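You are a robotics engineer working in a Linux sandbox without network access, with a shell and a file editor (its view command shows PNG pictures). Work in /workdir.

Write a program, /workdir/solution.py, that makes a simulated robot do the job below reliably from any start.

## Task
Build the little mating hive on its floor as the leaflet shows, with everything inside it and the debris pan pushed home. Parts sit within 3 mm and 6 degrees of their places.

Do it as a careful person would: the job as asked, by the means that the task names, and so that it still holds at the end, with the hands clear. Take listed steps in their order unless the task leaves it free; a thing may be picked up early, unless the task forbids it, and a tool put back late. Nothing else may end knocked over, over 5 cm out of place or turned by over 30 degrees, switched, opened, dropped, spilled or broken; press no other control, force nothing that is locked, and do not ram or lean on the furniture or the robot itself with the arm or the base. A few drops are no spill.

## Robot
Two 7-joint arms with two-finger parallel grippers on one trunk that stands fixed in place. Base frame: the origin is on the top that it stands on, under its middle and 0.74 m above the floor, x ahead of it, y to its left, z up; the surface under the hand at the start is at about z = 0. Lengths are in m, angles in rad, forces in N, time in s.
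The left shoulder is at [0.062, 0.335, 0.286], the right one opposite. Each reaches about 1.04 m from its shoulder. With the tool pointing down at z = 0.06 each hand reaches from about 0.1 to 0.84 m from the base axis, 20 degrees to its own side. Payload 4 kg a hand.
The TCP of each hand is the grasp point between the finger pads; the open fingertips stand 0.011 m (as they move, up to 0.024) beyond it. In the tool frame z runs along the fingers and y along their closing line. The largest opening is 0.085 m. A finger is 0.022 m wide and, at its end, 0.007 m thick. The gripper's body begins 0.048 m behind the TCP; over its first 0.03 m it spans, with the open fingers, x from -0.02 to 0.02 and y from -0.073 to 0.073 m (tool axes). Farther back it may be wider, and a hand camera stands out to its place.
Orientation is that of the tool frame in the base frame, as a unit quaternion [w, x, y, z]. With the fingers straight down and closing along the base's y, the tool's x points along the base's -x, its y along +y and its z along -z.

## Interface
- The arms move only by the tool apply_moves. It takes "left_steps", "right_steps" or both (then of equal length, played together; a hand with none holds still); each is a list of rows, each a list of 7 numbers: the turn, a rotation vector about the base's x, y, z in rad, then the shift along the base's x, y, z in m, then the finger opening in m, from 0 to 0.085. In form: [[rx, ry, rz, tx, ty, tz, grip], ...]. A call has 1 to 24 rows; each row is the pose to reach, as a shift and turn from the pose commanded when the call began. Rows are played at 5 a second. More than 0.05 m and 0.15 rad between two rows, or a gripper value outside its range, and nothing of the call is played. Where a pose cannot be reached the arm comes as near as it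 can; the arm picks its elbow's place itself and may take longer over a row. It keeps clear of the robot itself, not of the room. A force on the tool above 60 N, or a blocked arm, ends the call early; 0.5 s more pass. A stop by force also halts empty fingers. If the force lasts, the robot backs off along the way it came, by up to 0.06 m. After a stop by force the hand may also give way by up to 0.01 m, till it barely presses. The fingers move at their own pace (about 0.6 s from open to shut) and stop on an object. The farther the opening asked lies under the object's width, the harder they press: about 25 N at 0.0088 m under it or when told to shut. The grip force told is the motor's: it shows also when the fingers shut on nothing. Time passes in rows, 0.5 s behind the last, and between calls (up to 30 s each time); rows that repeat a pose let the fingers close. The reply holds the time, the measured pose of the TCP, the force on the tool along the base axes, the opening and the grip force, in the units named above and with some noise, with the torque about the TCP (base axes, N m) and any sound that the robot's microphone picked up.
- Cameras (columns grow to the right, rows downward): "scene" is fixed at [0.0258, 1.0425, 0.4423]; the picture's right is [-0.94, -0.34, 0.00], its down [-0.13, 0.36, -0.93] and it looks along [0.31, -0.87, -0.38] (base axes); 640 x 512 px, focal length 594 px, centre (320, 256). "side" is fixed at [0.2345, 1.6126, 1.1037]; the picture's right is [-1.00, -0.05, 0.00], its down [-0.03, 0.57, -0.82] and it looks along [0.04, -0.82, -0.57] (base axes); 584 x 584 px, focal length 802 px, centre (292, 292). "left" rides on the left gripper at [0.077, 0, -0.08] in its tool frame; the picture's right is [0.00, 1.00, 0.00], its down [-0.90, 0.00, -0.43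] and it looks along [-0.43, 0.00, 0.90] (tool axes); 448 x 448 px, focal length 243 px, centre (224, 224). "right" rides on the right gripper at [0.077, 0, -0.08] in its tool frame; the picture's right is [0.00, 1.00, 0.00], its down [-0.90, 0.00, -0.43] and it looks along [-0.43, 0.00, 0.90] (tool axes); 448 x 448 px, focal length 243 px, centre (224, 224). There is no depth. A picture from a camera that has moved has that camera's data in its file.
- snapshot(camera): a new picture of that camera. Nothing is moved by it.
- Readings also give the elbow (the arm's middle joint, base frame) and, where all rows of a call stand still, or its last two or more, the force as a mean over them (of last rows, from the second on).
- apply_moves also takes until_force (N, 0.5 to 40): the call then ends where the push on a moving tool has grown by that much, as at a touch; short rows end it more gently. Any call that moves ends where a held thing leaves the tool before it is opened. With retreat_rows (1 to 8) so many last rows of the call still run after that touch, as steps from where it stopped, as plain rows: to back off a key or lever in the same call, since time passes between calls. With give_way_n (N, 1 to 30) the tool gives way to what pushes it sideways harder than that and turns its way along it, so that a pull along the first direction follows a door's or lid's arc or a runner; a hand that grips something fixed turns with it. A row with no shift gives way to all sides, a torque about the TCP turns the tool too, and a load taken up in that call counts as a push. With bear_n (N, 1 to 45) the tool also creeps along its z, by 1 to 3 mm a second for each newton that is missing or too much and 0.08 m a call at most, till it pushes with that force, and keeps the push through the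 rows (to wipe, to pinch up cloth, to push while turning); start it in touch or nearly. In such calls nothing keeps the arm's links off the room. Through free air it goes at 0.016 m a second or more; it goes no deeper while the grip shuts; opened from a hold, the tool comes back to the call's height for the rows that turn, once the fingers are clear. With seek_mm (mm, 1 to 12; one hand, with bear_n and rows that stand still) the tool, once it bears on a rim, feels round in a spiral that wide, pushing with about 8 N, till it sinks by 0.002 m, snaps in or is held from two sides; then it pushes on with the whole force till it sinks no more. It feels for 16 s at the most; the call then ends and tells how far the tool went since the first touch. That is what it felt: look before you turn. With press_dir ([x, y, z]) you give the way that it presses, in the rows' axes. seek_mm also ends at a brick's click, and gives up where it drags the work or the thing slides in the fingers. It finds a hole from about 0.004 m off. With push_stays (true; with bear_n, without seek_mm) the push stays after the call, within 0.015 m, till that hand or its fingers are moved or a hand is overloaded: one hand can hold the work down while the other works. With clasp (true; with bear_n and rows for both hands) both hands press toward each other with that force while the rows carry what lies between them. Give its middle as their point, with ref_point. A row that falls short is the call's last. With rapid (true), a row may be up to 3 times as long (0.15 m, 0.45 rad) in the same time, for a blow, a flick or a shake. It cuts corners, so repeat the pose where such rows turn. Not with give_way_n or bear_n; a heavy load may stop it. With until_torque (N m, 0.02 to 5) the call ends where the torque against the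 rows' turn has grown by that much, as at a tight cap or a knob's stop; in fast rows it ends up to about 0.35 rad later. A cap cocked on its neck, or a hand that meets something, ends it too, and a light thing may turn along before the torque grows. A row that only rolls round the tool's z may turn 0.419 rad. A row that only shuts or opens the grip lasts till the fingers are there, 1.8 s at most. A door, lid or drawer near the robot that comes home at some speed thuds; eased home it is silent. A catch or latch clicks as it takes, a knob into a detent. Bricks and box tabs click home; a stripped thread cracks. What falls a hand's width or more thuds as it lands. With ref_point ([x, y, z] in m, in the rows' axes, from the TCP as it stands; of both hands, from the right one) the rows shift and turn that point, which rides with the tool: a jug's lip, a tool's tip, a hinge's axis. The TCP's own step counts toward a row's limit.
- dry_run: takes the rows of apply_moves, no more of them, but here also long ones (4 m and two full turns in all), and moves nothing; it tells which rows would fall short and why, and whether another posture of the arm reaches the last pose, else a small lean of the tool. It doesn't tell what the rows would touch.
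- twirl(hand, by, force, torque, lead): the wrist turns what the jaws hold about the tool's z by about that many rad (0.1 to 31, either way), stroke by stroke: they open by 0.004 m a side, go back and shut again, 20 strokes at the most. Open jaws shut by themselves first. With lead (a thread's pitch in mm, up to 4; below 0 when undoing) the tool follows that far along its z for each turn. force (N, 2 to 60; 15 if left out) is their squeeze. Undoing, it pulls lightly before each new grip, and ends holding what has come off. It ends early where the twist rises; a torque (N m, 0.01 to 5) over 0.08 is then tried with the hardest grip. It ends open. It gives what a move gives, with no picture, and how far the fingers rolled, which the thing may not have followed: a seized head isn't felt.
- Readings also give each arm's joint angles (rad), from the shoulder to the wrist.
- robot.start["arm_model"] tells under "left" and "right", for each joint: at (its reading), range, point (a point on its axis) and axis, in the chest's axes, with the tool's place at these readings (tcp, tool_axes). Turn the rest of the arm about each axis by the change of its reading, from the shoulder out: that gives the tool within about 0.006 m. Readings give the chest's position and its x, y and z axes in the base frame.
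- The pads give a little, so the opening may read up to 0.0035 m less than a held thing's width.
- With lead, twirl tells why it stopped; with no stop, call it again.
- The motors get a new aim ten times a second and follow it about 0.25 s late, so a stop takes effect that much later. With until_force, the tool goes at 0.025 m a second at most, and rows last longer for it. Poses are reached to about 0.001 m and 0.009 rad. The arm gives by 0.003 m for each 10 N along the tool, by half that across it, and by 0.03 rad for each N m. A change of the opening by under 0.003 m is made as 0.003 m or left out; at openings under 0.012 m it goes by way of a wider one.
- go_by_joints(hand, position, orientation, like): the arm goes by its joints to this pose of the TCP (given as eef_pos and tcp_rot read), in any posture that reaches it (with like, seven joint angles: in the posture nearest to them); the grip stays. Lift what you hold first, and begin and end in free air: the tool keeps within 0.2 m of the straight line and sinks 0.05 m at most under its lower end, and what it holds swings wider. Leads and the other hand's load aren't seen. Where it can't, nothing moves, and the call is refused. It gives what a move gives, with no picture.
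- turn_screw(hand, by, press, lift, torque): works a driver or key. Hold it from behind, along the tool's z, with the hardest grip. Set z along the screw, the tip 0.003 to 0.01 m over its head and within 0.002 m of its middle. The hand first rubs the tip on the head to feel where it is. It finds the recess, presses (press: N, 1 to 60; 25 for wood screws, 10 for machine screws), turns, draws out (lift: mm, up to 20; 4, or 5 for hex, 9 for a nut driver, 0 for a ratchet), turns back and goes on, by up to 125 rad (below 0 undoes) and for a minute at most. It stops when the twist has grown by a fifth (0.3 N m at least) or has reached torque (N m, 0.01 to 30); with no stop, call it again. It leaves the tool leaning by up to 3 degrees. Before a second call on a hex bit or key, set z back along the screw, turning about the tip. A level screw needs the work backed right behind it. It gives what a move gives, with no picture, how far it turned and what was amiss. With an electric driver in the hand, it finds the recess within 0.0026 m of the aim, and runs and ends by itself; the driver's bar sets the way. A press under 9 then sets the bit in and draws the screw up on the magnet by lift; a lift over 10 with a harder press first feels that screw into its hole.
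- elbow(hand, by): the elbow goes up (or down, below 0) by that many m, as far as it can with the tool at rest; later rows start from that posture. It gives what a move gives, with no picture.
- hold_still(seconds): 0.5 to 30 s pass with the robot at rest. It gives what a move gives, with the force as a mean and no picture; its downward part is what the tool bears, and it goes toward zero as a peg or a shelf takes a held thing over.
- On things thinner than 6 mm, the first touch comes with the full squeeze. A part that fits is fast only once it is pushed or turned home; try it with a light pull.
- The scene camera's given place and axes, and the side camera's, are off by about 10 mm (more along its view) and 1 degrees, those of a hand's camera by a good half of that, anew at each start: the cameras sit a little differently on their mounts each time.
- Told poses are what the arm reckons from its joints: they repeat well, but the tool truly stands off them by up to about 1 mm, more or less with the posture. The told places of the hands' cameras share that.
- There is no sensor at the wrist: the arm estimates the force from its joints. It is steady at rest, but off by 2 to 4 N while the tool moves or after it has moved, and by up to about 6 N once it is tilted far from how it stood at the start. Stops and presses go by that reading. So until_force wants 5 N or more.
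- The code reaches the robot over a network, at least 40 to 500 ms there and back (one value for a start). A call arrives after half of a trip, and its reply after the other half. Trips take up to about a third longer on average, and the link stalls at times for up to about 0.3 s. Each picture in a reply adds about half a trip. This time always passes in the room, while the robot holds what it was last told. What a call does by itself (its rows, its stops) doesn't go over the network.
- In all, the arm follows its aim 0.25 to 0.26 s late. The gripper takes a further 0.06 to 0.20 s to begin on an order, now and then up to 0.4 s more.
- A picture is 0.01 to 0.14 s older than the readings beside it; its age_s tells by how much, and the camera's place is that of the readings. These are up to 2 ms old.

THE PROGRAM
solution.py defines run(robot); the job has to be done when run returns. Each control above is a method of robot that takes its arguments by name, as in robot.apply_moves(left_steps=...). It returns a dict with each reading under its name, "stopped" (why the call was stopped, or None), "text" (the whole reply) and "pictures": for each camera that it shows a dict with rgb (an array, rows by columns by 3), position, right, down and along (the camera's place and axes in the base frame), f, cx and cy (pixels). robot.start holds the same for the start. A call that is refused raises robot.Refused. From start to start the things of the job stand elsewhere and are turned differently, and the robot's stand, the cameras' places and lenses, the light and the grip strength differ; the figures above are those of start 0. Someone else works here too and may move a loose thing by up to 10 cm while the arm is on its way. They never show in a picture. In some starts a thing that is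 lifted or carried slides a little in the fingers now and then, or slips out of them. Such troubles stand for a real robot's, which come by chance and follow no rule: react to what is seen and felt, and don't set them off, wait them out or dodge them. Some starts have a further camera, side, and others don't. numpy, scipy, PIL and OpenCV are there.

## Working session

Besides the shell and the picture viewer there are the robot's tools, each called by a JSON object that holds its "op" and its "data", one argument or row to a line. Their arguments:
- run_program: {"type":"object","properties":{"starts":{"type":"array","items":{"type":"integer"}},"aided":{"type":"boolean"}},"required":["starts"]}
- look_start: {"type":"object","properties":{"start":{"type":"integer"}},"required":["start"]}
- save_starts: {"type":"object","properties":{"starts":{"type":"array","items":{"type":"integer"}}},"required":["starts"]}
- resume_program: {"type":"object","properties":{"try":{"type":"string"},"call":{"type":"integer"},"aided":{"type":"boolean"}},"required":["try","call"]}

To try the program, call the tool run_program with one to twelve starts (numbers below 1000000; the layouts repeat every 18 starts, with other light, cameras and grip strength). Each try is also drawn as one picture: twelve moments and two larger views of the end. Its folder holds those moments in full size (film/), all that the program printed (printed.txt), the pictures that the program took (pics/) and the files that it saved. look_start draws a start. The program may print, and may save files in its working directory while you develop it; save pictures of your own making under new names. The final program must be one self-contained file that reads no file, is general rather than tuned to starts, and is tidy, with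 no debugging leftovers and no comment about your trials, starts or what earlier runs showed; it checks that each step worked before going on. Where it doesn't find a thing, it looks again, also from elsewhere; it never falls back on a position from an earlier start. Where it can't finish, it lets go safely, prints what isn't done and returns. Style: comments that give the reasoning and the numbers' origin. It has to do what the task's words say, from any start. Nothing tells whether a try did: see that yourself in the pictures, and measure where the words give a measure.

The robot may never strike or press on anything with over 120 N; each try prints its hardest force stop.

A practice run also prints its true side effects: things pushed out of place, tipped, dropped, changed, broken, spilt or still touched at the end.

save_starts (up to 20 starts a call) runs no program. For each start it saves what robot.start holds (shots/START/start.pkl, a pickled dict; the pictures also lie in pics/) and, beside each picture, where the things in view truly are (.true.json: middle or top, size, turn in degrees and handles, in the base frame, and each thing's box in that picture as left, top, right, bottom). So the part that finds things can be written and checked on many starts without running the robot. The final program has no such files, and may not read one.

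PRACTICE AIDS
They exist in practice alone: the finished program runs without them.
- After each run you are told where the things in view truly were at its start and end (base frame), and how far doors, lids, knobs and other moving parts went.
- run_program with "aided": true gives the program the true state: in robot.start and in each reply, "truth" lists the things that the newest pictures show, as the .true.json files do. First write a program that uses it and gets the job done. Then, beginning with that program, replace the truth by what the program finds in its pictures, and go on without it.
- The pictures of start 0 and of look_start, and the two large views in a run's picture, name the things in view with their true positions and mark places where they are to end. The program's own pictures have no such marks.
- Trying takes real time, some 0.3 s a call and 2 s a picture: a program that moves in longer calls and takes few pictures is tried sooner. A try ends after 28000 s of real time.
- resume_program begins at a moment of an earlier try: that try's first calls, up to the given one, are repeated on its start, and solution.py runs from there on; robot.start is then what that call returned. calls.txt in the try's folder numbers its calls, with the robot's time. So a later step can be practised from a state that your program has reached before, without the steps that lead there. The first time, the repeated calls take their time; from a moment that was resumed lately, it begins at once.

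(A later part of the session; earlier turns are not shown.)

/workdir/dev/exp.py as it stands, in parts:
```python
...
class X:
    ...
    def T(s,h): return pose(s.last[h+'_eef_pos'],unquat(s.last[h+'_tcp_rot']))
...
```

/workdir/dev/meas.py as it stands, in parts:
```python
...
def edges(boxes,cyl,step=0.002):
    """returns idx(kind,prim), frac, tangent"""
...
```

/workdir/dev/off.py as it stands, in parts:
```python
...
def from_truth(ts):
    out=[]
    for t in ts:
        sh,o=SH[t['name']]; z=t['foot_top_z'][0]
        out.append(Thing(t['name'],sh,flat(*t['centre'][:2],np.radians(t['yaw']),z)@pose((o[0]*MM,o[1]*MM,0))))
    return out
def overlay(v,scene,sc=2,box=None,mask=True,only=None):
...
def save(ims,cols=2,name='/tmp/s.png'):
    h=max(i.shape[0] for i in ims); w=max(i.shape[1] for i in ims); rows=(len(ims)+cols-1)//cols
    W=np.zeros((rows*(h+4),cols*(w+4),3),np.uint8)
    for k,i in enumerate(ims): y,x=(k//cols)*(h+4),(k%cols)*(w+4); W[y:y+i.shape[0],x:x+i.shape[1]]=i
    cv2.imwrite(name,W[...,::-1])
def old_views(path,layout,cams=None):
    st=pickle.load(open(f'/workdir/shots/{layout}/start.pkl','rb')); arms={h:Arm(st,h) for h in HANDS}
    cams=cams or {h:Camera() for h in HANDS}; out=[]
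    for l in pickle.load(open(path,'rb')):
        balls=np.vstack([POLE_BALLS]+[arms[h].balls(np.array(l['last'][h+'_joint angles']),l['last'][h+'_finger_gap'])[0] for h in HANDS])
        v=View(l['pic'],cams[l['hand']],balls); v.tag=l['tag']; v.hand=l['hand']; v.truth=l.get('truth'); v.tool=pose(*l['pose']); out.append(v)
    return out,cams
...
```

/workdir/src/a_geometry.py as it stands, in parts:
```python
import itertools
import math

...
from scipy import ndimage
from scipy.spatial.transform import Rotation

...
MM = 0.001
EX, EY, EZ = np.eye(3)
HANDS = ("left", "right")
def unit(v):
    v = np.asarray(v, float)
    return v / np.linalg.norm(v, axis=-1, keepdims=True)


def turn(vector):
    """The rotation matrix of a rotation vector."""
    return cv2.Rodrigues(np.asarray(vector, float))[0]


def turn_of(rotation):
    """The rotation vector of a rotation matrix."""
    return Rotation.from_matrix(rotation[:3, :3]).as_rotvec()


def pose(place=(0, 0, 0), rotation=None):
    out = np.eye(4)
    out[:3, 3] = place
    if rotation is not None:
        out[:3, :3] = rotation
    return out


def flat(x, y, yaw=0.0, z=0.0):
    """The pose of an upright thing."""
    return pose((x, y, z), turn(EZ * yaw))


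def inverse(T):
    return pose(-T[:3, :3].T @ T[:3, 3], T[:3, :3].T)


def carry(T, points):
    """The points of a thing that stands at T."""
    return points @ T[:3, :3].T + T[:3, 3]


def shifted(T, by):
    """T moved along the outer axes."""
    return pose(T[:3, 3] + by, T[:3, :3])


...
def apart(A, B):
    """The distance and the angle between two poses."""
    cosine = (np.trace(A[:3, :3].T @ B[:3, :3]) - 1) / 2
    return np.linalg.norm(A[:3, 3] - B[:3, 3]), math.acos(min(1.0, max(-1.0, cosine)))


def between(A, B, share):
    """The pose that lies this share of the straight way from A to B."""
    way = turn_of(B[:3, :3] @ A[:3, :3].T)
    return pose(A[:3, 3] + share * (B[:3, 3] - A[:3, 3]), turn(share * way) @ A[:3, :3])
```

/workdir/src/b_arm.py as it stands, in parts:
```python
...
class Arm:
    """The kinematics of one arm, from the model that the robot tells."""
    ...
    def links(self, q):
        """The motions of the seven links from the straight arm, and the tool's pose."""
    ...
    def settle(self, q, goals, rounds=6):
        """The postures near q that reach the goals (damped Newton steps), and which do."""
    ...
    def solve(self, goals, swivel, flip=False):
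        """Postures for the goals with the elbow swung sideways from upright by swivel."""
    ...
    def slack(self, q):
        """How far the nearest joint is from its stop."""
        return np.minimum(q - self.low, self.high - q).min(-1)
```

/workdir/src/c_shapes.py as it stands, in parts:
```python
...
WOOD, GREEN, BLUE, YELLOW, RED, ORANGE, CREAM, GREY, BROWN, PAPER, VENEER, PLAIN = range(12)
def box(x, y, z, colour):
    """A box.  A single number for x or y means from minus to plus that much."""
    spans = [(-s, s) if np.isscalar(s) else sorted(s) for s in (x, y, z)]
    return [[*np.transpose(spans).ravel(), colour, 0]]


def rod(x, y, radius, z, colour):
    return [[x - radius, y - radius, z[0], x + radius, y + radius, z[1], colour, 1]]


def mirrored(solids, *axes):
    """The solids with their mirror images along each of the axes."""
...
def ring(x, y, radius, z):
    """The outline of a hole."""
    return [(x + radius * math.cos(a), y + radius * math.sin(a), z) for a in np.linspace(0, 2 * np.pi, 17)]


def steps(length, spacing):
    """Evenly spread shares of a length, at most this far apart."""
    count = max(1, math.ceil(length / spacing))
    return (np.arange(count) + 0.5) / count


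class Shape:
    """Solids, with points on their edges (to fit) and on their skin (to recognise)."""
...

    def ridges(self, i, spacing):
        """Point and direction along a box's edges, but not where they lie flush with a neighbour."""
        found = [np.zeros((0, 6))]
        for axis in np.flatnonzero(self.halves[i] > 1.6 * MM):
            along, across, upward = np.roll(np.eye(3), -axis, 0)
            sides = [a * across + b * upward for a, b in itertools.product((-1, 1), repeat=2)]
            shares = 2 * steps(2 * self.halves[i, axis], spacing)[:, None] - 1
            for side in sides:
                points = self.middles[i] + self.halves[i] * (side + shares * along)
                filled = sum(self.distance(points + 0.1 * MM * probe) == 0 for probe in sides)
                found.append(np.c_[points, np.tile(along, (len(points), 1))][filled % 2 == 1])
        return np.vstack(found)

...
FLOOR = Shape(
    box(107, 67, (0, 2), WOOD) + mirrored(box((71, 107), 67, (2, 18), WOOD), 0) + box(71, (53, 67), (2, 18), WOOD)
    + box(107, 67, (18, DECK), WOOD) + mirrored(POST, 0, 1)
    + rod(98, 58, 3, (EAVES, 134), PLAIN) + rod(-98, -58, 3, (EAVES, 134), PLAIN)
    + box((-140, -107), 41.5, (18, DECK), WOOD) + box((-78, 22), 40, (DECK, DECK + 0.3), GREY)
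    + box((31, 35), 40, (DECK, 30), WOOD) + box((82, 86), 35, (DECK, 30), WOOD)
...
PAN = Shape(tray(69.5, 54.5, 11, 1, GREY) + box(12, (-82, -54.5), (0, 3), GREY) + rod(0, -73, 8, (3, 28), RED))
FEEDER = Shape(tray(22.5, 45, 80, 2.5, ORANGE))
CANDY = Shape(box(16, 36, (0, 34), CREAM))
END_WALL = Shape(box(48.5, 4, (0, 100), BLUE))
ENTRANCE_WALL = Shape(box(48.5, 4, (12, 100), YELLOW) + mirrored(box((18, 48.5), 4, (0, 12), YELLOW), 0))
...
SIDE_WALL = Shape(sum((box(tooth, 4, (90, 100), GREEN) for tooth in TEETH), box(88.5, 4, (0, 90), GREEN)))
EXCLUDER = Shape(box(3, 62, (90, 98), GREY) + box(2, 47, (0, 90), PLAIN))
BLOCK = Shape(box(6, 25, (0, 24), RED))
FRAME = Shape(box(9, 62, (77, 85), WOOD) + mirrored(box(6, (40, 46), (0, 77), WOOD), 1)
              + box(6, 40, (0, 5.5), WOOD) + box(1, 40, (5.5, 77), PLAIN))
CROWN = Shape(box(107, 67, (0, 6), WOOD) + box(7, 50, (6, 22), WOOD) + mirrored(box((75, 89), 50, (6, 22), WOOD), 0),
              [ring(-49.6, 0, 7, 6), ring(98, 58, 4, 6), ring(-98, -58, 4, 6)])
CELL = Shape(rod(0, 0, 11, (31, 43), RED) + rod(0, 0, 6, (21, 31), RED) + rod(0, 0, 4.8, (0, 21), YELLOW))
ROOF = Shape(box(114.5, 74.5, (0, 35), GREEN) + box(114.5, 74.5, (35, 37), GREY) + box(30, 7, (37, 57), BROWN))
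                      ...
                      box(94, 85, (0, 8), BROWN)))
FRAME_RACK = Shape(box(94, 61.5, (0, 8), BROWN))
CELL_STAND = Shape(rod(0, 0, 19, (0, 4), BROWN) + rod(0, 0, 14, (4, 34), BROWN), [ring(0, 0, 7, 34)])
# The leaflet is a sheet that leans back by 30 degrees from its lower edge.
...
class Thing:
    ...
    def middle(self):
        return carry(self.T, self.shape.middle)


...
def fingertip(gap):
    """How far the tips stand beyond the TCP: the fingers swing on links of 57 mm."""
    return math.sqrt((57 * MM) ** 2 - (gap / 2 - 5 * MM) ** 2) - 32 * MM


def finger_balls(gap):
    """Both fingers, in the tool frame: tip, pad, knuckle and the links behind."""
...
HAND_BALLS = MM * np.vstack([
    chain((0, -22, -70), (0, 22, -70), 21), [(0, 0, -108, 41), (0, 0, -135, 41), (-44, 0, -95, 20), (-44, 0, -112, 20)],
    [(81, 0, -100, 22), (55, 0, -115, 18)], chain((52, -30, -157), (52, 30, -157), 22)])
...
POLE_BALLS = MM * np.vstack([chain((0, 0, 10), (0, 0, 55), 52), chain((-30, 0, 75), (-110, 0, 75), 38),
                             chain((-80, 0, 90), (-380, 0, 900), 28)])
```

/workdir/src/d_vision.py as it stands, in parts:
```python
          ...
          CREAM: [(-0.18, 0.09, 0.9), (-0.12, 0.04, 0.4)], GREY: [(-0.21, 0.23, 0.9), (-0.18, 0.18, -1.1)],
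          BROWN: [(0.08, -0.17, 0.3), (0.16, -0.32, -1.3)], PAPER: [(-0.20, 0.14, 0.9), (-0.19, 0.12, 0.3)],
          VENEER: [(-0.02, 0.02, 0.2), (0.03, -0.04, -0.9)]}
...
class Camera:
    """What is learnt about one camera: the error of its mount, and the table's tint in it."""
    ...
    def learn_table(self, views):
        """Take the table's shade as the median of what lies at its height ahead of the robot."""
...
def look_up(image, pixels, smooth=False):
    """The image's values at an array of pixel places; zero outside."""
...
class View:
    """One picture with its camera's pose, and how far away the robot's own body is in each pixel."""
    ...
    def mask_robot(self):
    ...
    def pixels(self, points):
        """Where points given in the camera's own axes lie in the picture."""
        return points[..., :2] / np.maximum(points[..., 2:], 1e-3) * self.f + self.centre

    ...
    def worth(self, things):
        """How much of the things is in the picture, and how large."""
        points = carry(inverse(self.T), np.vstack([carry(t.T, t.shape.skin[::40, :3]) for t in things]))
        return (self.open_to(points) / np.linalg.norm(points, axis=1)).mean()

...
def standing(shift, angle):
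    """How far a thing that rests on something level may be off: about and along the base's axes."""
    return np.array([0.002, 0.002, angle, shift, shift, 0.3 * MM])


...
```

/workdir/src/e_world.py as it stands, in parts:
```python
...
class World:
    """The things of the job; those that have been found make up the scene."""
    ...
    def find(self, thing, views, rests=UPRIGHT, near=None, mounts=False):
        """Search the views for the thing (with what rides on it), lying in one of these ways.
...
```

```bash
cd /workdir && cat > /tmp/t6.py <<'E'
exec(open('/workdir/dev/off.py').read())
V,cams=old_views('/workdir/runs/010_start6/log.pkl',6); print([(i,v.tag) for i,v in enumerate(V)])
tr=from_truth(true_things(6))
for h in HANDS: cams[h].learn_table([v for v in V if v.hand==h]); cams[h].doubt=3*MM
V=V[:13]
fit(V,tr,{x:standing(2*MM,0.02) for x in tr},(12,10,8,6,5,4,3,2,1.5,1.5),True); print([c.error*1000 for c in cams.values()])
W=World(); W.scene=list(tr)
for v in V: v.mask_robot()
print(W.find(W.stand,V,near=(np.array([.3,.6]),.4)),W.stand.T[:3,3],SC,[l[3] for l in LOG])
W.frame_rack.T=[t for t in tr if t.shape is EXCLUDER][0].T@flat(-.069,0,z=-.008); W.scene.append(W.frame_rack)
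ims=[]
for t,sz in ((W.stand,30),(W.frame_rack,90),([t for t in tr if t.shape is CELL][0],30)):
  for v in sorted(V,key=lambda v:-v.worth([t]))[:3]:
    p=v.pixels(carry(inverse(v.T),t.middle())).astype(int); sc=600//(2*sz); p=p.clip(sz,447-sz)
    ims.append(overlay(v,W.scene,sc,(p[0]-sz,p[1]-sz,p[0]+sz,p[1]+sz),mask=False))
    if t is W.stand:
        P=v.pixels(carry(inverse(v.T)@t.T,np.array([[.01,0,.034],[-.01,0,.034],[0,.01,.034]]))); print(look_up(v.shades,P)-v.camera.table)
save(ims,3)
E
python3 /tmp/t6.py
```

```text
[(0, 'roof'), (1, 'roof'), (2, 'roof'), (3, 'roof'), (4, 'roof'), (5, 'frack'), (6, 'frack'), (7, 'cell'), (8, 'cell'), (9, 'cell'), (10, 'cell'), (11, 'holder'), (12, 'holder'), (13, 'notch'), (14, 'leaflet'), (15, 'leaflet'), (16, 'roofgrip'), (17, 'under'), (18, 'under')]
[array([-5.0771, -0.4282, -3.659 ,  0.3463,  0.4212,  1.3805]), array([ 2.9288,  3.6771,  7.0598, -4.4586,  1.6721, -2.1968])]
True [0.181  0.6248 0.    ] [0.84, 0.5, 0.5, 0.5, 0.45] [(np.float64(0.579358624414639), np.float64(0.5619124220881039), np.int64(1344))]
[[ 0.0526 -0.154  -0.0686]
 [ 0.0333 -0.1236  0.0634]
 [ 0.0268 -0.0725  0.0596]]
[[ 0.0106 -0.0418  0.332 ]
 [ 0.0077 -0.0513  0.3415]
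 [ 0.0183 -0.0277  0.273 ]]
[[ 0.0524 -0.3231 -0.826 ]
 [ 0.0347  0.0064  0.0282]
 [ 0.1452 -0.3483 -0.4721]]
```

View /tmp/s.png

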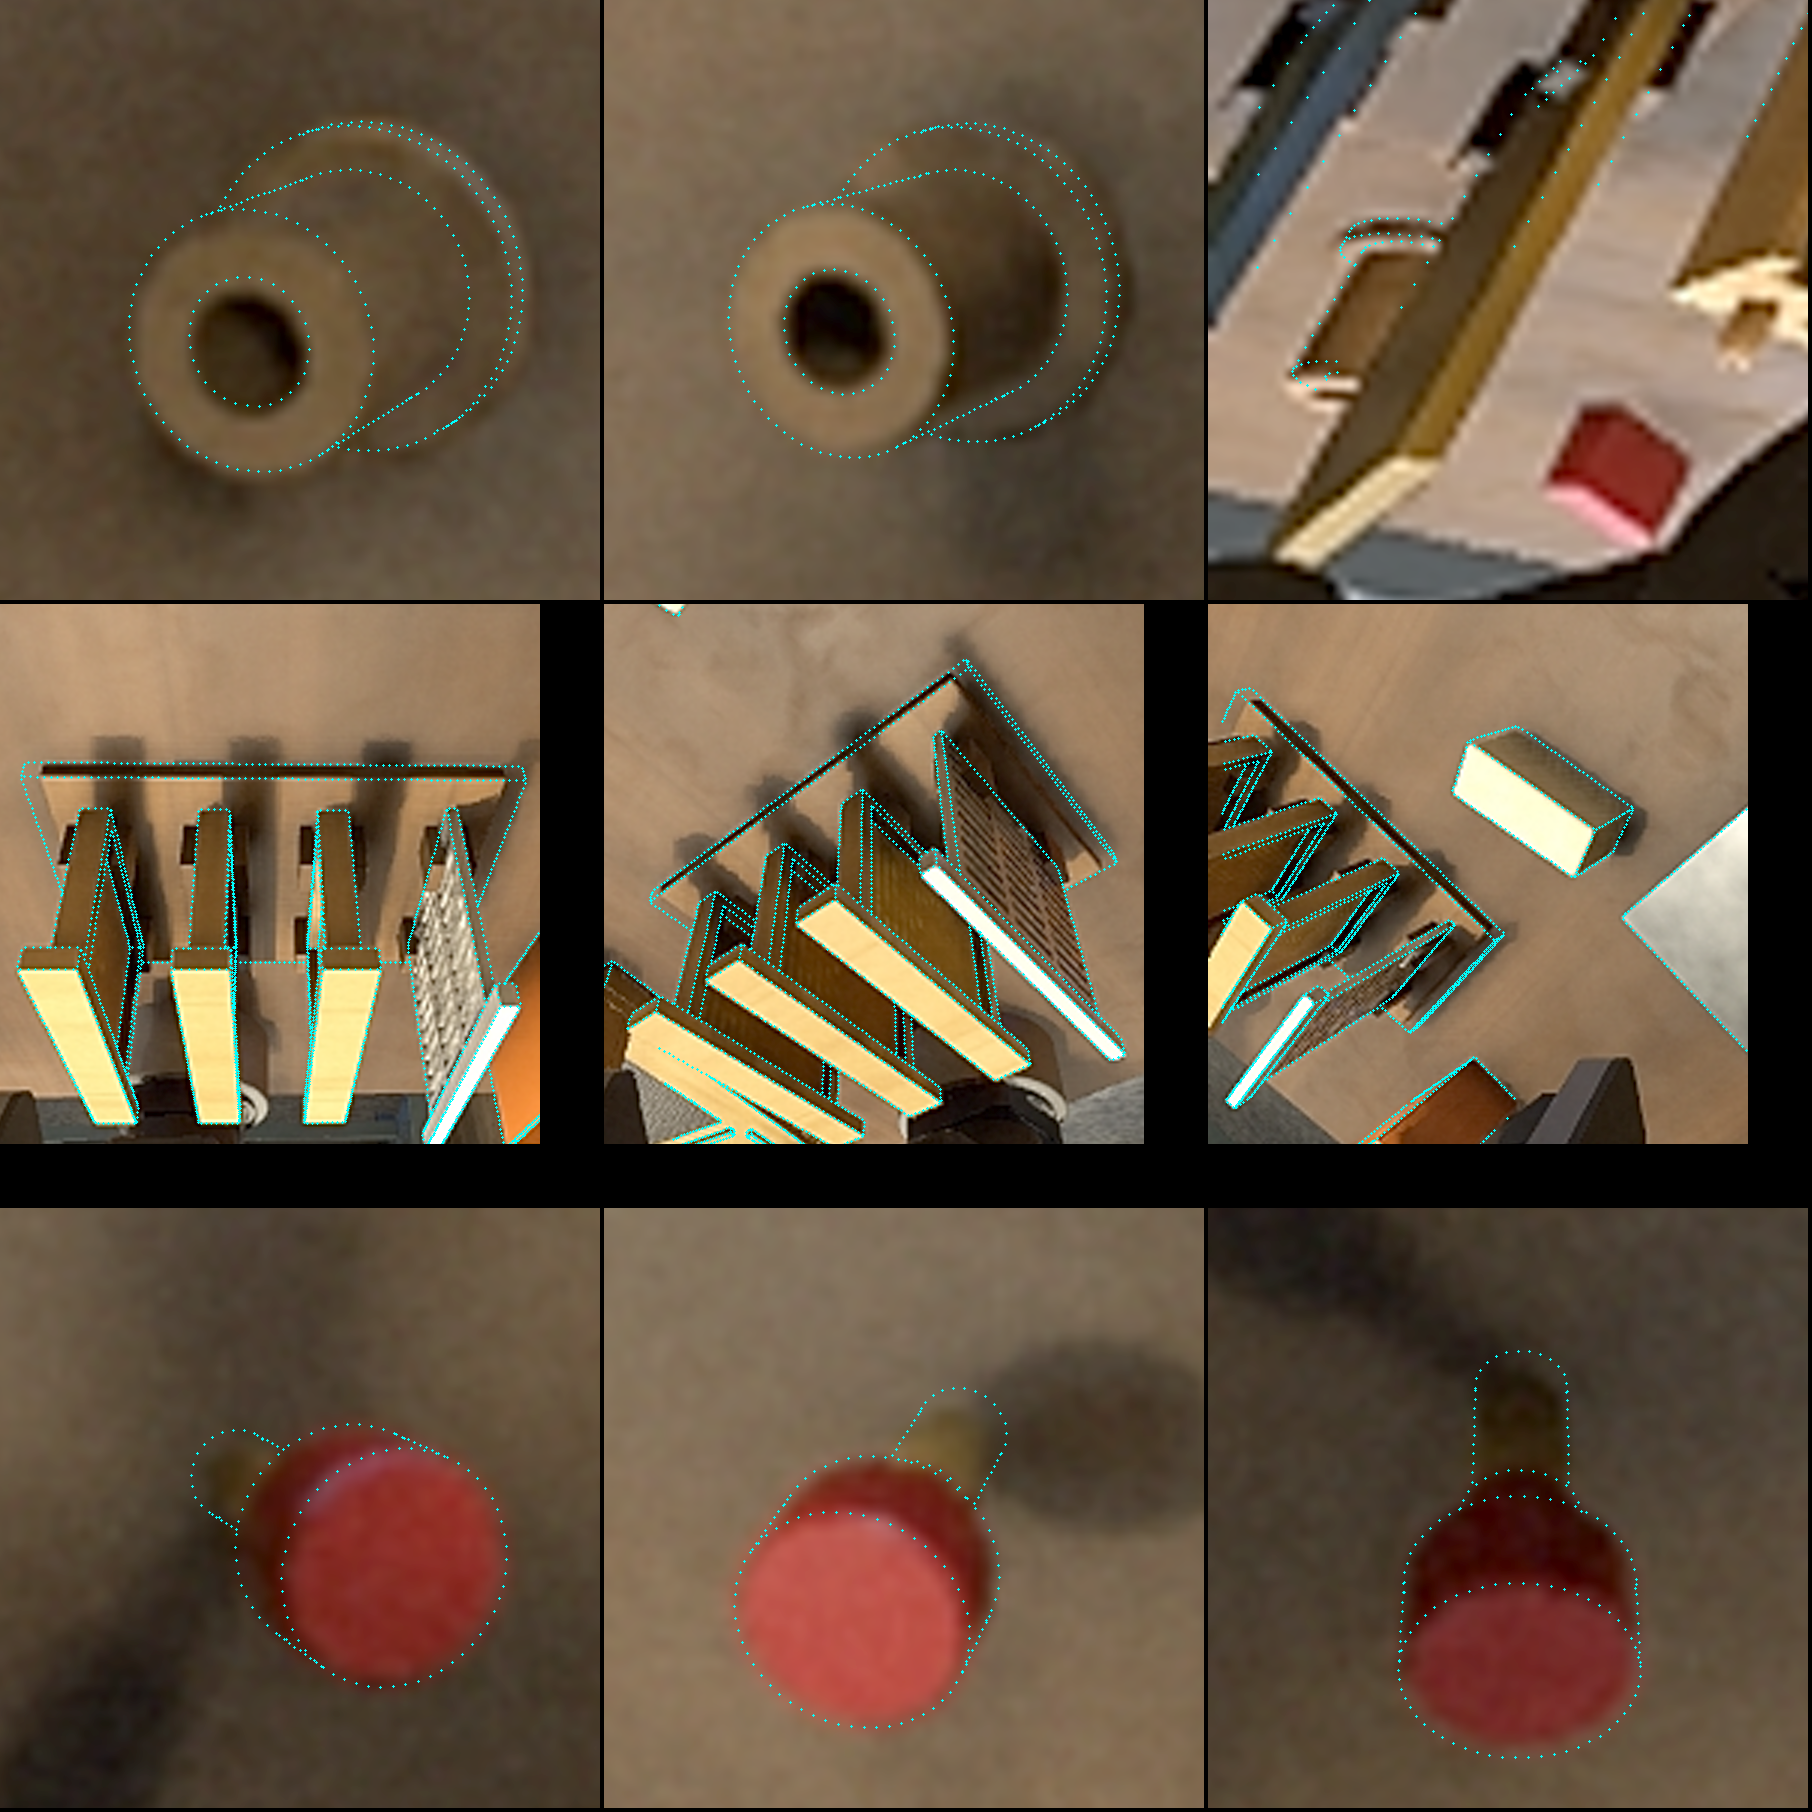

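```bash
cd /workdir && python3 - <<'E'
p='/workdir/src/c_shapes.py'; s=open(p).read()
s=s.replace("FRAME_RACK = Shape(box(94, 61.5, (0, 8), BROWN))","FRAME_RACK = Shape(sum((mirrored(box((x + 7, x + 13), (22, 38), (8, 30), BROWN), 0, 1) for x in (-69, -23, 23, 69)),\n                       box(88, 60, (0, 8), BROWN)))")
s=s.replace("rod(0, 0, 19, (0, 4), BROWN) + rod(0, 0, 14, (4, 34), BROWN), [ring(0, 0, 7, 34)]","rod(0, 0, 19.5, (0, 4), BROWN) + rod(0, 0, 13.3, (4, 35), BROWN), [ring(0, 0, 6, 35)]")
s=s.replace("CELL = Shape(rod(0, 0, 11, (31, 43), RED) + rod(0, 0, 6, (21, 31), RED) + rod(0, 0, 4.8, (0, 21), YELLOW))","CELL = Shape(rod(0, 0, 10.8, (31, 43), RED) + rod(0, 0, 6, (21, 31), RED) + rod(0, 0, 4.5, (5, 21), PLAIN) + rod(0, 0, 2, (0, 5), PLAIN))")
s=s.replace('''    def ridges(self''','''    @functools.cached_property
    def balls(self):
        """Eighty small balls spread over the shape, corners first, to stand for it when it is carried."""
        points = np.vstack([self.edges[:, :3], self.skin[:, :3]])
        away, chosen = np.linalg.norm(points - self.middle, axis=1), []
        for _ in range(80):
            chosen.append(points[away.argmax()])
            to_newest = np.linalg.norm(points - chosen[-1], axis=1)
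            away = np.minimum(away, to_newest) if chosen[1:] else to_newest
        return np.c_[chosen, np.full(80, away.max() / 4)]

    def ridges(self''')
open(p,'w').write(s)
p='/workdir/src/a_geometry.py'; s=open(p).read()
s=s.replace("import itertools\n","import collections\nimport functools\nimport itertools\n").replace("from scipy.spatial.transform","from scipy.sparse.csgraph import dijkstra\nfrom scipy.spatial.transform")
open(p,'w').write(s)
p='/workdir/src/d_vision.py'; s=open(p).read()
s=s.replace("BROWN: [(0.08, -0.17, 0.3), (0.16, -0.32, -1.3)]","BROWN: [(0.04, -0.09, 0.3), (0.16, -0.34, -1.2)]")
open(p,'w').write(s)
E
cat > src/f_planning.py <<'E'

# ----------------------------------------------------------------------------
# Planning: room to move, grasps, postures and routes.
# ----------------------------------------------------------------------------
NO_BALLS = np.zeros((0, 4))
AMPLE = 0.05
SWIVELS = np.array([0, -0.3, 0.3, -0.65, 0.65, -1.0, 1.0])


def room_from_things(balls, things):
    """For each set of balls, how near it comes to the things or the table (AMPLE at most)."""
    flat_list = balls.reshape(-1, 4)
    undersides = flat_list[:, 2] - flat_list[:, 3]
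    gaps = np.minimum(undersides, AMPLE)
    for thing in things:
        T, shape = thing.T, thing.shape
        near = np.flatnonzero(undersides < thing.middle()[2] + abs(T[2, :3]) @ shape.half + AMPLE)
        local = (flat_list[near, :3] - T[:3, 3]) @ T[:3, :3]
        close = (np.maximum(abs(local - shape.middle) - shape.half, 0) ** 2).sum(1) < (flat_list[near, 3] + AMPLE) ** 2
        near = near[close]
        gaps[near] = np.minimum(gaps[near], shape.distance(local[close]) - flat_list[near, 3])
    return gaps.reshape(balls.shape[:-1]).min(-1)


def room_from_balls(balls, others):
    """For each set of balls, how near it comes to other balls (one set for all, or one for each)."""
    balls, others = np.float32(balls), np.float32(others)
    a, b = balls[..., :3], others[..., :3]
    squares = (a * a).sum(-1)[..., None] + (b * b).sum(-1)[..., None, :] - 2 * a @ b.swapaxes(-1, -2)
    return (np.sqrt(abs(squares)) - balls[..., 3:] - others[..., None, :, 3]).min((-1, -2))


def placed(tools, balls):
    """The balls of a tool frame at each of these poses."""
    centres = balls[:, :3] @ tools[..., :3, :3].swapaxes(-1, -2) + tools[..., None, :3, 3]
    return np.concatenate([centres, np.broadcast_to(balls[:, 3:], (*centres.shape[:-1], 1))], -1)


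def raised(T, heights):
    return np.array([shifted(T, EZ * height) for height in heights])


class Space:
    """The room that one arm has among some things and the rest of the robot.

    The limbs' shapes and paths are less exactly known than the hand's, so they are
    given 8 mm more from things; the robot itself is given 10 mm more.
    """

    def __init__(self, arm, things, others, gap, load=NO_BALLS):
        self.arm, self.things, self.gap, self.load = arm, things, gap, load
        self.others = np.vstack([POLE_BALLS, others])

    def room(self, q, hand_too=True):
        out, carriers = [np.zeros(0)], self.arm.carriers
        column, upper, limbs = (carriers == 0).sum(), (carriers <= 1).sum(), len(carriers)
        for i in range(0, len(q), 200):
            balls = self.arm.balls(q[i:i + 200], self.gap, self.load)
            from_robot = np.minimum(room_from_balls(balls[:, column:], self.others),
                                    room_from_balls(balls[:, (carriers <= 3).sum():], balls[:, :upper]))
            from_things = room_from_things(balls[:, column:limbs], self.things) - 8 * MM
            if hand_too:
                from_things = np.minimum(from_things, room_from_things(balls[:, limbs:], self.things))
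            out.append(np.minimum(from_robot - 10 * MM, from_things))
        return np.concatenate(out)

    def postures(self, lines, hand_too=False):
        """For each line of tool poses: the best postures along it, and what they cost (inf: none).

        Dear are a swung elbow, little room, joints near their stops, and a stretched
        elbow or wrist, where small steps of the tool ask for large ones of the joints.
        """
        count, length = lines.shape[:2]
        best, costs = np.zeros((count, length, 7)), np.full(count, np.inf)
        for swivel in SWIVELS:
            todo = np.flatnonzero(costs > abs(swivel) + 0.15)
            if len(todo) == 0:
                break
            q, good = self.arm.solve(lines[todo], swivel)
            q, good = q.reshape(-1, length, 7), good.reshape(-1, length).all(1)
            good &= (abs(np.diff(q, axis=1)) < 1.5).all((1, 2))
            todo, q = todo[good], q[good]
            room = self.room(q.reshape(-1, 7), hand_too).reshape(-1, length).min(1)
            cost = (abs(swivel) + 40 * (0.03 - room).clip(0) + np.where(room > 0, 0, np.inf)
                    + 5 * (0.25 - self.arm.slack(q).min(1)).clip(0) + 3 * (0.6 - q[..., 3].min(1)).clip(0)
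                    + 4 * (0.35 - abs(q[..., 5]).min(1)).clip(0))
            better = cost < costs[todo]
            best[todo[better]], costs[todo[better]] = q[better], cost[better]
        return best, costs

    def route(self, start, goal, lean=np.pi):
        """Postures that lead from start to goal by straight moves of the joints, or None.

        The shortest way over random by-places is tried, and what proves blocked is struck
        out.  lean is how far a load may tip on the way.  20 mm of room are wanted, except
        near the ends, and less is put up with only if there is no such way.
        """
        dice = np.random.default_rng(1)
        ends = np.array([start, goal])
        end_rooms = self.room(ends)
        uprights = self.arm.links(ends)[:, 7, 2, :3]

        def passable(q, wanted):
            tools = self.arm.links(q)[:, 7]
            way = np.linalg.norm((q[:, None] - ends) * LEVERS, axis=2)
            needed = np.minimum(wanted, (np.minimum(end_rooms, 0.01) - MM + 0.15 * way).min(1))
            level = (tools[:, 2, :3] @ uprights.T).max(1) > math.cos(lean + math.acos(min(1, uprights[0] @ uprights[1])) / 2) - (lean > 2)
            return level & (self.room(q) >= needed)

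        for wanted, count, spread in (0.02, 0, 0), (0.02, 60, 0.08), (0.012, 200, 0.14), (0.005, 400, 0.2):
            shares = dice.uniform(-0.3, 1.3, (count, 1)).clip(0, 1)
            seeds = start + shares * (goal - start) + dice.normal(0, spread, (count, 7)) * [2, 0, 2, 0, 0, 0, 0]
            nodes = ends
            if count:
                tools = self.arm.links(start + shares * (goal - start))[:, 7]
                tools[:, :3, 3] += dice.normal(0, spread, (count, 3)) * dice.uniform(0, 1, (count, 1)) + dice.uniform(0, 0.25, (count, 1)) * EZ
                vias, good = self.arm.settle(seeds, tools, 10)
                vias = vias[good & (self.arm.slack(vias) > 0.1)]
                nodes = np.vstack([ends, vias[passable(vias, wanted + 5 * MM)]]) if len(vias) else ends
            # Each stop on the way costs as much as 0.15 m of travel.
            lengths = np.linalg.norm((nodes[:, None] - nodes) * LEVERS, axis=2) + 0.15
            checked = set()
            for _ in range(2 + count):
                distances, previous = dijkstra(lengths, directed=False, indices=1, return_predecessors=True)
                if np.isinf(distances[0]):
                    break
                path = [0]
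                while path[-1] != 1:
                    path.append(previous[path[-1]])
                for a, b in set(itertools.pairwise(path)) - checked:
                    shares = steps(abs(nodes[b] - nodes[a]) @ LEVERS, 0.015)[:, None]
                    q = nodes[a] + shares * (nodes[b] - nodes[a])
                    if not (passable(q[len(q) // 12::6], wanted).all() and passable(q, wanted).all()):
                        lengths[a, b] = lengths[b, a] = np.inf
                        break
                    checked.add((a, b))
                else:
                    return list(nodes[path[1:]])
        return None


# About how far the hand's outermost parts move for each radian of each joint.
LEVERS = np.array([0.7, 0.7, 0.5, 0.55, 0.35, 0.35, 0.15])

# tool is the tool's pose in the thing's frame, width what the jaws close on.
Grasp = collections.namedtuple("Grasp", "tool width cost")


def grasps(centres, across, width, beyond, cost=0.0):
    """Grasps from every side round the line on which the jaws close, with the camera either way.

    The pads meet the thing at one of the centres (mm) and the fingertips reach beyond it
    by one of these lengths; the earlier a centre or a length is named, the better it is.
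    """
    found = []
    for (i, centre), (j, extra) in itertools.product(enumerate(centres), enumerate(beyond)):
        for pitch, sign in itertools.product(np.radians(np.arange(0, 360, 12)), (1, -1)):
            y = sign * unit(across)
            z = turn(y * pitch) @ (-EZ if abs(y[2]) < 0.9 else EX)
            tool = pose(np.array(centre) * MM + z * (extra * MM - fingertip(width * MM)), np.array([np.cross(y, z), y, z]).T)
            found.append(Grasp(tool, width * MM, cost + 0.5 * ((i + 1) // 2) + 0.6 * j))
    return found


def along(centre, axis, *offsets):
    """The centre, and the places either way from it along an axis."""
    return [centre] + [centre + sign * offset * axis for offset in offsets for sign in (1, -1)]


CORNERS = list(itertools.product((1, -1), repeat=2))
GRASPS = {
    FLOOR: sum((grasps([(94.5 * a, 58 * b, 108)], EX, 25, [17]) + grasps([(98 * a, 54.5 * b, 108)], EY, 25, [17], 0.5) for a, b in CORNERS), []),
    PAN: grasps([(0, -73, 18)], EX, 16, [9]),
    FEEDER: grasps(along((0, 0, 66), EY, 22), EX, 45, [14]),
    CANDY: grasps([(0, 0, 29)], EX, 32, [5]) + grasps([(0, 0, 29)], EY, 72, [5], 1.0),
    END_WALL: grasps(along((0, 0, 91), EX, 24), EY, 8, [17, 8]),
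    ENTRANCE_WALL: grasps(along((0, 0, 91), EX, 24), EY, 8, [17, 8]),
    SIDE_WALL: grasps(along((0, 0, 85), EX, 40), EY, 8, [15, 6]),
    EXCLUDER: grasps(along((0, 0, 94), EY, 25), EX, 6, [9, 4]),
    BLOCK: grasps(along((0, 0, 17), EX, 4), EY, 50, [8]) + grasps(along((0, 0, 16), EY, 14), EX, 12, [7, 2]),
    FRAME: grasps(along((0, 0, 82), EY, 25), EX, 18, [12, 4]),
    CROWN: grasps(along((0, 0, 16), EY, 20, 36), EX, 14, [7, 3]),
    CELL: sum((grasps([(0, 0, 38)], turn(EZ * angle) @ EX, 21.6, [4]) for angle in np.radians(np.arange(0, 180, 15))), []),
    ROOF: grasps(along((0, 0, 48), EX, 16), EY, 14, [8, 3]) + grasps([(0, 0, 48)], EX, 60, [8, 3], 0.7),
}
E
cat > src/g_robot.py <<'E'

# ----------------------------------------------------------------------------
# The robot.
# ----------------------------------------------------------------------------
WIDE = 0.085


class Trouble(Exception):
    """A step didn't work out; it may be tried afresh."""


class Hand:
    """One arm with its gripper and camera: the last readings, and what it was last told."""

    def __init__(self, name, start):
        self.name, self.arm, self.camera = name, Arm(start, name), Camera()
        self.read(start)
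        self.aim, self.grip, self.load, self.width = self.T, WIDE, None, 0.0

    def read(self, reply):
        w, x, y, z = reply[self.name + "_tcp_rot"]
        self.T = pose(reply[self.name + "_eef_pos"], Rotation.from_quat([x, y, z, w]).as_matrix())
        self.q = np.array(reply[self.name + "_joint angles"])
        self.gap = min(reply[self.name + "_finger_gap"], WIDE)
        self.force = np.array(reply[self.name + "_ft_force"])

    def load_balls(self):
        return NO_BALLS if self.load is None else placed(self.load.at, self.load.shape.balls)

    def balls(self, loaded=False):
        return self.arm.balls(self.q, self.gap, self.load_balls() if loaded else NO_BALLS)[0]

    def column(self):
        """The part of the arm that can't get out of the way."""
        return self.arm.limbs[self.arm.carriers == 0]


class Rig:
    """Moves and pictures, planned against the world."""

    def __init__(self, robot, world):
        self.robot, self.world = robot, world
        self.hands = [Hand(name, robot.start) for name in HANDS]

    def other(self, hand):
        return self.hands[hand is self.hands[0]]

    def call(self, control, **arguments):
        """Call the robot; tells why the call was stopped, if it was."""
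        try:
            reply = getattr(self.robot, control)(**arguments)
        except self.robot.Refused as refusal:
            raise Trouble(f"the robot refused a move ({refusal})") from None
        for hand in self.hands:
            hand.read(reply)
        return reply["stopped"]

    def line(self, hand, goal, row=0.02, grip=None, hold=0, **guard):
        """Move the tool straight to the goal in rows of this length; tells whether it was stopped."""
        hand.grip = hand.grip if grip is None else float(np.clip(grip, 0, WIDE))
        distance, angle = apart(hand.aim, goal)
        count = max(1, math.ceil(distance / row), math.ceil(angle / (4 * row)))
        way = [between(hand.aim, goal, min(1, (i + 1) / count)) for i in range(count + hold)]
        for i in range(0, len(way), 24):
            rows = [[*turn_of(T[:3, :3] @ hand.aim[:3, :3].T).tolist(), *(T - hand.aim)[:3, 3].tolist(), hand.grip] for T in way[i:i + 24]]
            stopped = self.call("apply_moves", **{hand.name + "_steps": rows}, **guard)
            hand.aim = way[i:i + 24][-1]
            # After a stop, or short of a pose, the next rows count from where the tool is.
            if stopped or apart(hand.aim, hand.T)[0] > 8 * MM:
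                hand.aim = hand.T
                return stopped or "fell short"
        return None

    def jaws(self, hand, opening):
        self.line(hand, hand.aim, grip=opening, hold=2)

    def space(self, hand, without=(), whole=True):
        """The hand's space, with the other arm as it stands or (not whole) taken to give way."""
        other = self.other(hand)
        things = [thing for thing in self.world.scene if thing not in without and not (hand.load and hand.load in (thing, thing.on))]
        return Space(hand.arm, things, other.balls(True) if whole else other.column(), hand.gap, hand.load_balls())

    def swing(self, hand, goal):
        """Go by the joints, in pieces short enough for the robot: it lets the tool stray
        0.2 m from the straight line and sink 0.05 m under its lower end."""
        q = np.linspace(hand.q, goal, 21)
        tools = hand.arm.links(q)[:, 7]
        places = tools[:, :3, 3]
        if (np.linalg.norm(places - np.linspace(places[0], places[-1], 21), axis=1).max() > 0.13
                or places[:, 2].min() < places[[0, -1], 2].min() - 0.03):
            self.swing(hand, q[10])
            return self.swing(hand, goal)
        x, y, z, w = Rotation.from_matrix(tools[-1, :3, :3]).as_quat().tolist()
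        stopped = self.call("go_by_joints", hand=hand.name, position=places[-1].tolist(), orientation=[w, x, y, z], like=goal.tolist())
        hand.aim = hand.T if stopped else tools[-1]
        if stopped:
            raise Trouble(f"the {hand.name} arm was stopped on its way ({stopped})")

    def travel(self, hand, goal):
        """Bring the arm to a posture by a free route; the other arm gives way if it must."""
        if abs(hand.q - goal).max() < 0.01:
            return
        lean = np.pi if hand.load is None else 0.45
        self.make_way(hand, goal[None])
        route = self.space(hand).route(hand.q, goal, lean)
        if route is None and self.park(self.other(hand)):
            route = self.space(hand).route(hand.q, goal, lean)
        if route is None:
            raise Trouble(f"no free route for the {hand.name} arm")
        for posture in route:
            self.swing(hand, posture)

    def make_way(self, hand, postures):
        """Have the other arm keep 50 mm off these postures."""
        other = self.other(hand)
        needed = hand.arm.balls(postures, WIDE, hand.load_balls())[:, len(hand.column()):]
        if room_from_balls(needed, other.balls()[len(other.column()):]).min() < 0.05:
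            self.park(other, needed.reshape(-1, 4))

    def park(self, hand, keep_off=NO_BALLS):
        """Raise the arm into a crook over its own column; tells whether it moved."""
        if hand.load is not None:
            return False
        outward = np.sign(hand.arm.shoulder[1])
        q = np.array([(-outward * azimuth, lean, 0, 1.2 - lean, 0, 1.7, hand.q[6].clip(-2.8, 2.8))
                      for azimuth in (0.9, 0.5, 1.4, 0, 2.0, -0.5, -1.2) for lean in (-0.35, -0.7, 0)])
        q[:, 0] *= -hand.arm.signs[0]
        space = self.space(hand)
        room = np.minimum(space.room(q), room_from_balls(hand.arm.balls(q, hand.gap), np.vstack([keep_off, POLE_BALLS])) - 0.03)
        for goal in q[np.argsort(-room.clip(None, 0.03), kind="stable")][:3]:
            if abs(goal - hand.q).max() < 0.1:
                return False
            route = space.route(hand.q, goal)
            if route is not None:
                for posture in route:
                    self.swing(hand, posture)
                return True
        return False

    def picture(self, hand):
        """A picture from the hand's camera, once the arm has come to rest."""
        self.call("hold_still", seconds=0.5)
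        picture = self.robot.snapshot(camera=hand.name)["pictures"][hand.name]
        return View(picture, hand.camera, np.vstack([POLE_BALLS] + [h.balls() for h in self.hands]))
E
cat > /tmp/t7.py <<'E'
exec(open('/workdir/dev/off.py').read())
st=pickle.load(open('/workdir/shots/0/start.pkl','rb'))
a=Arm(st,'left'); print(a.signs,a.points,a.limbs.shape,a.carriers,len(HAND_BALLS),len(finger_balls(.03)),len(POLE_BALLS))
for q in [(0.9,-.35,0,1.55,0,1.7,0),(-0.9,-.35,0,1.55,0,1.7,0)]: print(a.tool(np.array(q)))
print({k:len(v) for k,v in zip(range(20),GRASPS.values())})
E
time python3 /tmp/t7.py
```

```text
[-1.  1.  1.  1.  1.  1.  1.] [[0.06   0.3298 0.1578]
 [0.06   0.3352 0.2861]
 [0.06   0.3416 0.4966]
 [0.06   0.3352 0.7069]
 [0.06   0.3288 0.9154]
 [0.06   0.3286 1.0213]
 [0.06   0.3285 1.1887]] (34, 4) [0 0 0 0 0 0 0 0 0 1 1 1 1 1 1 1 1 1 1 2 3 3 3 3 3 3 3 3 4 5 5 5 5 5] 15 30 47
[[ 0.6035 -0.7834  0.1487  0.1974]
 [-0.7606 -0.6216 -0.1874  0.1545]
 [ 0.2393 -0.     -0.971   0.4948]
 [ 0.      0.      0.      1.    ]]
[[ 0.6036  0.7833  0.1487  0.1995]
 [ 0.7605 -0.6217  0.1874  0.5034]
 [ 0.2393 -0.     -0.971   0.4948]
 [ 0.      0.      0.      1.    ]]
{0: 480, 1: 60, 2: 180, 3: 120, 4: 360, 5: 360, 6: 360, 7: 360, 8: 540, 9: 360, 10: 600, 11: 720, 12: 480}
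real	0m1.841s
user	0m1.405s
sys	0m0.188s
```

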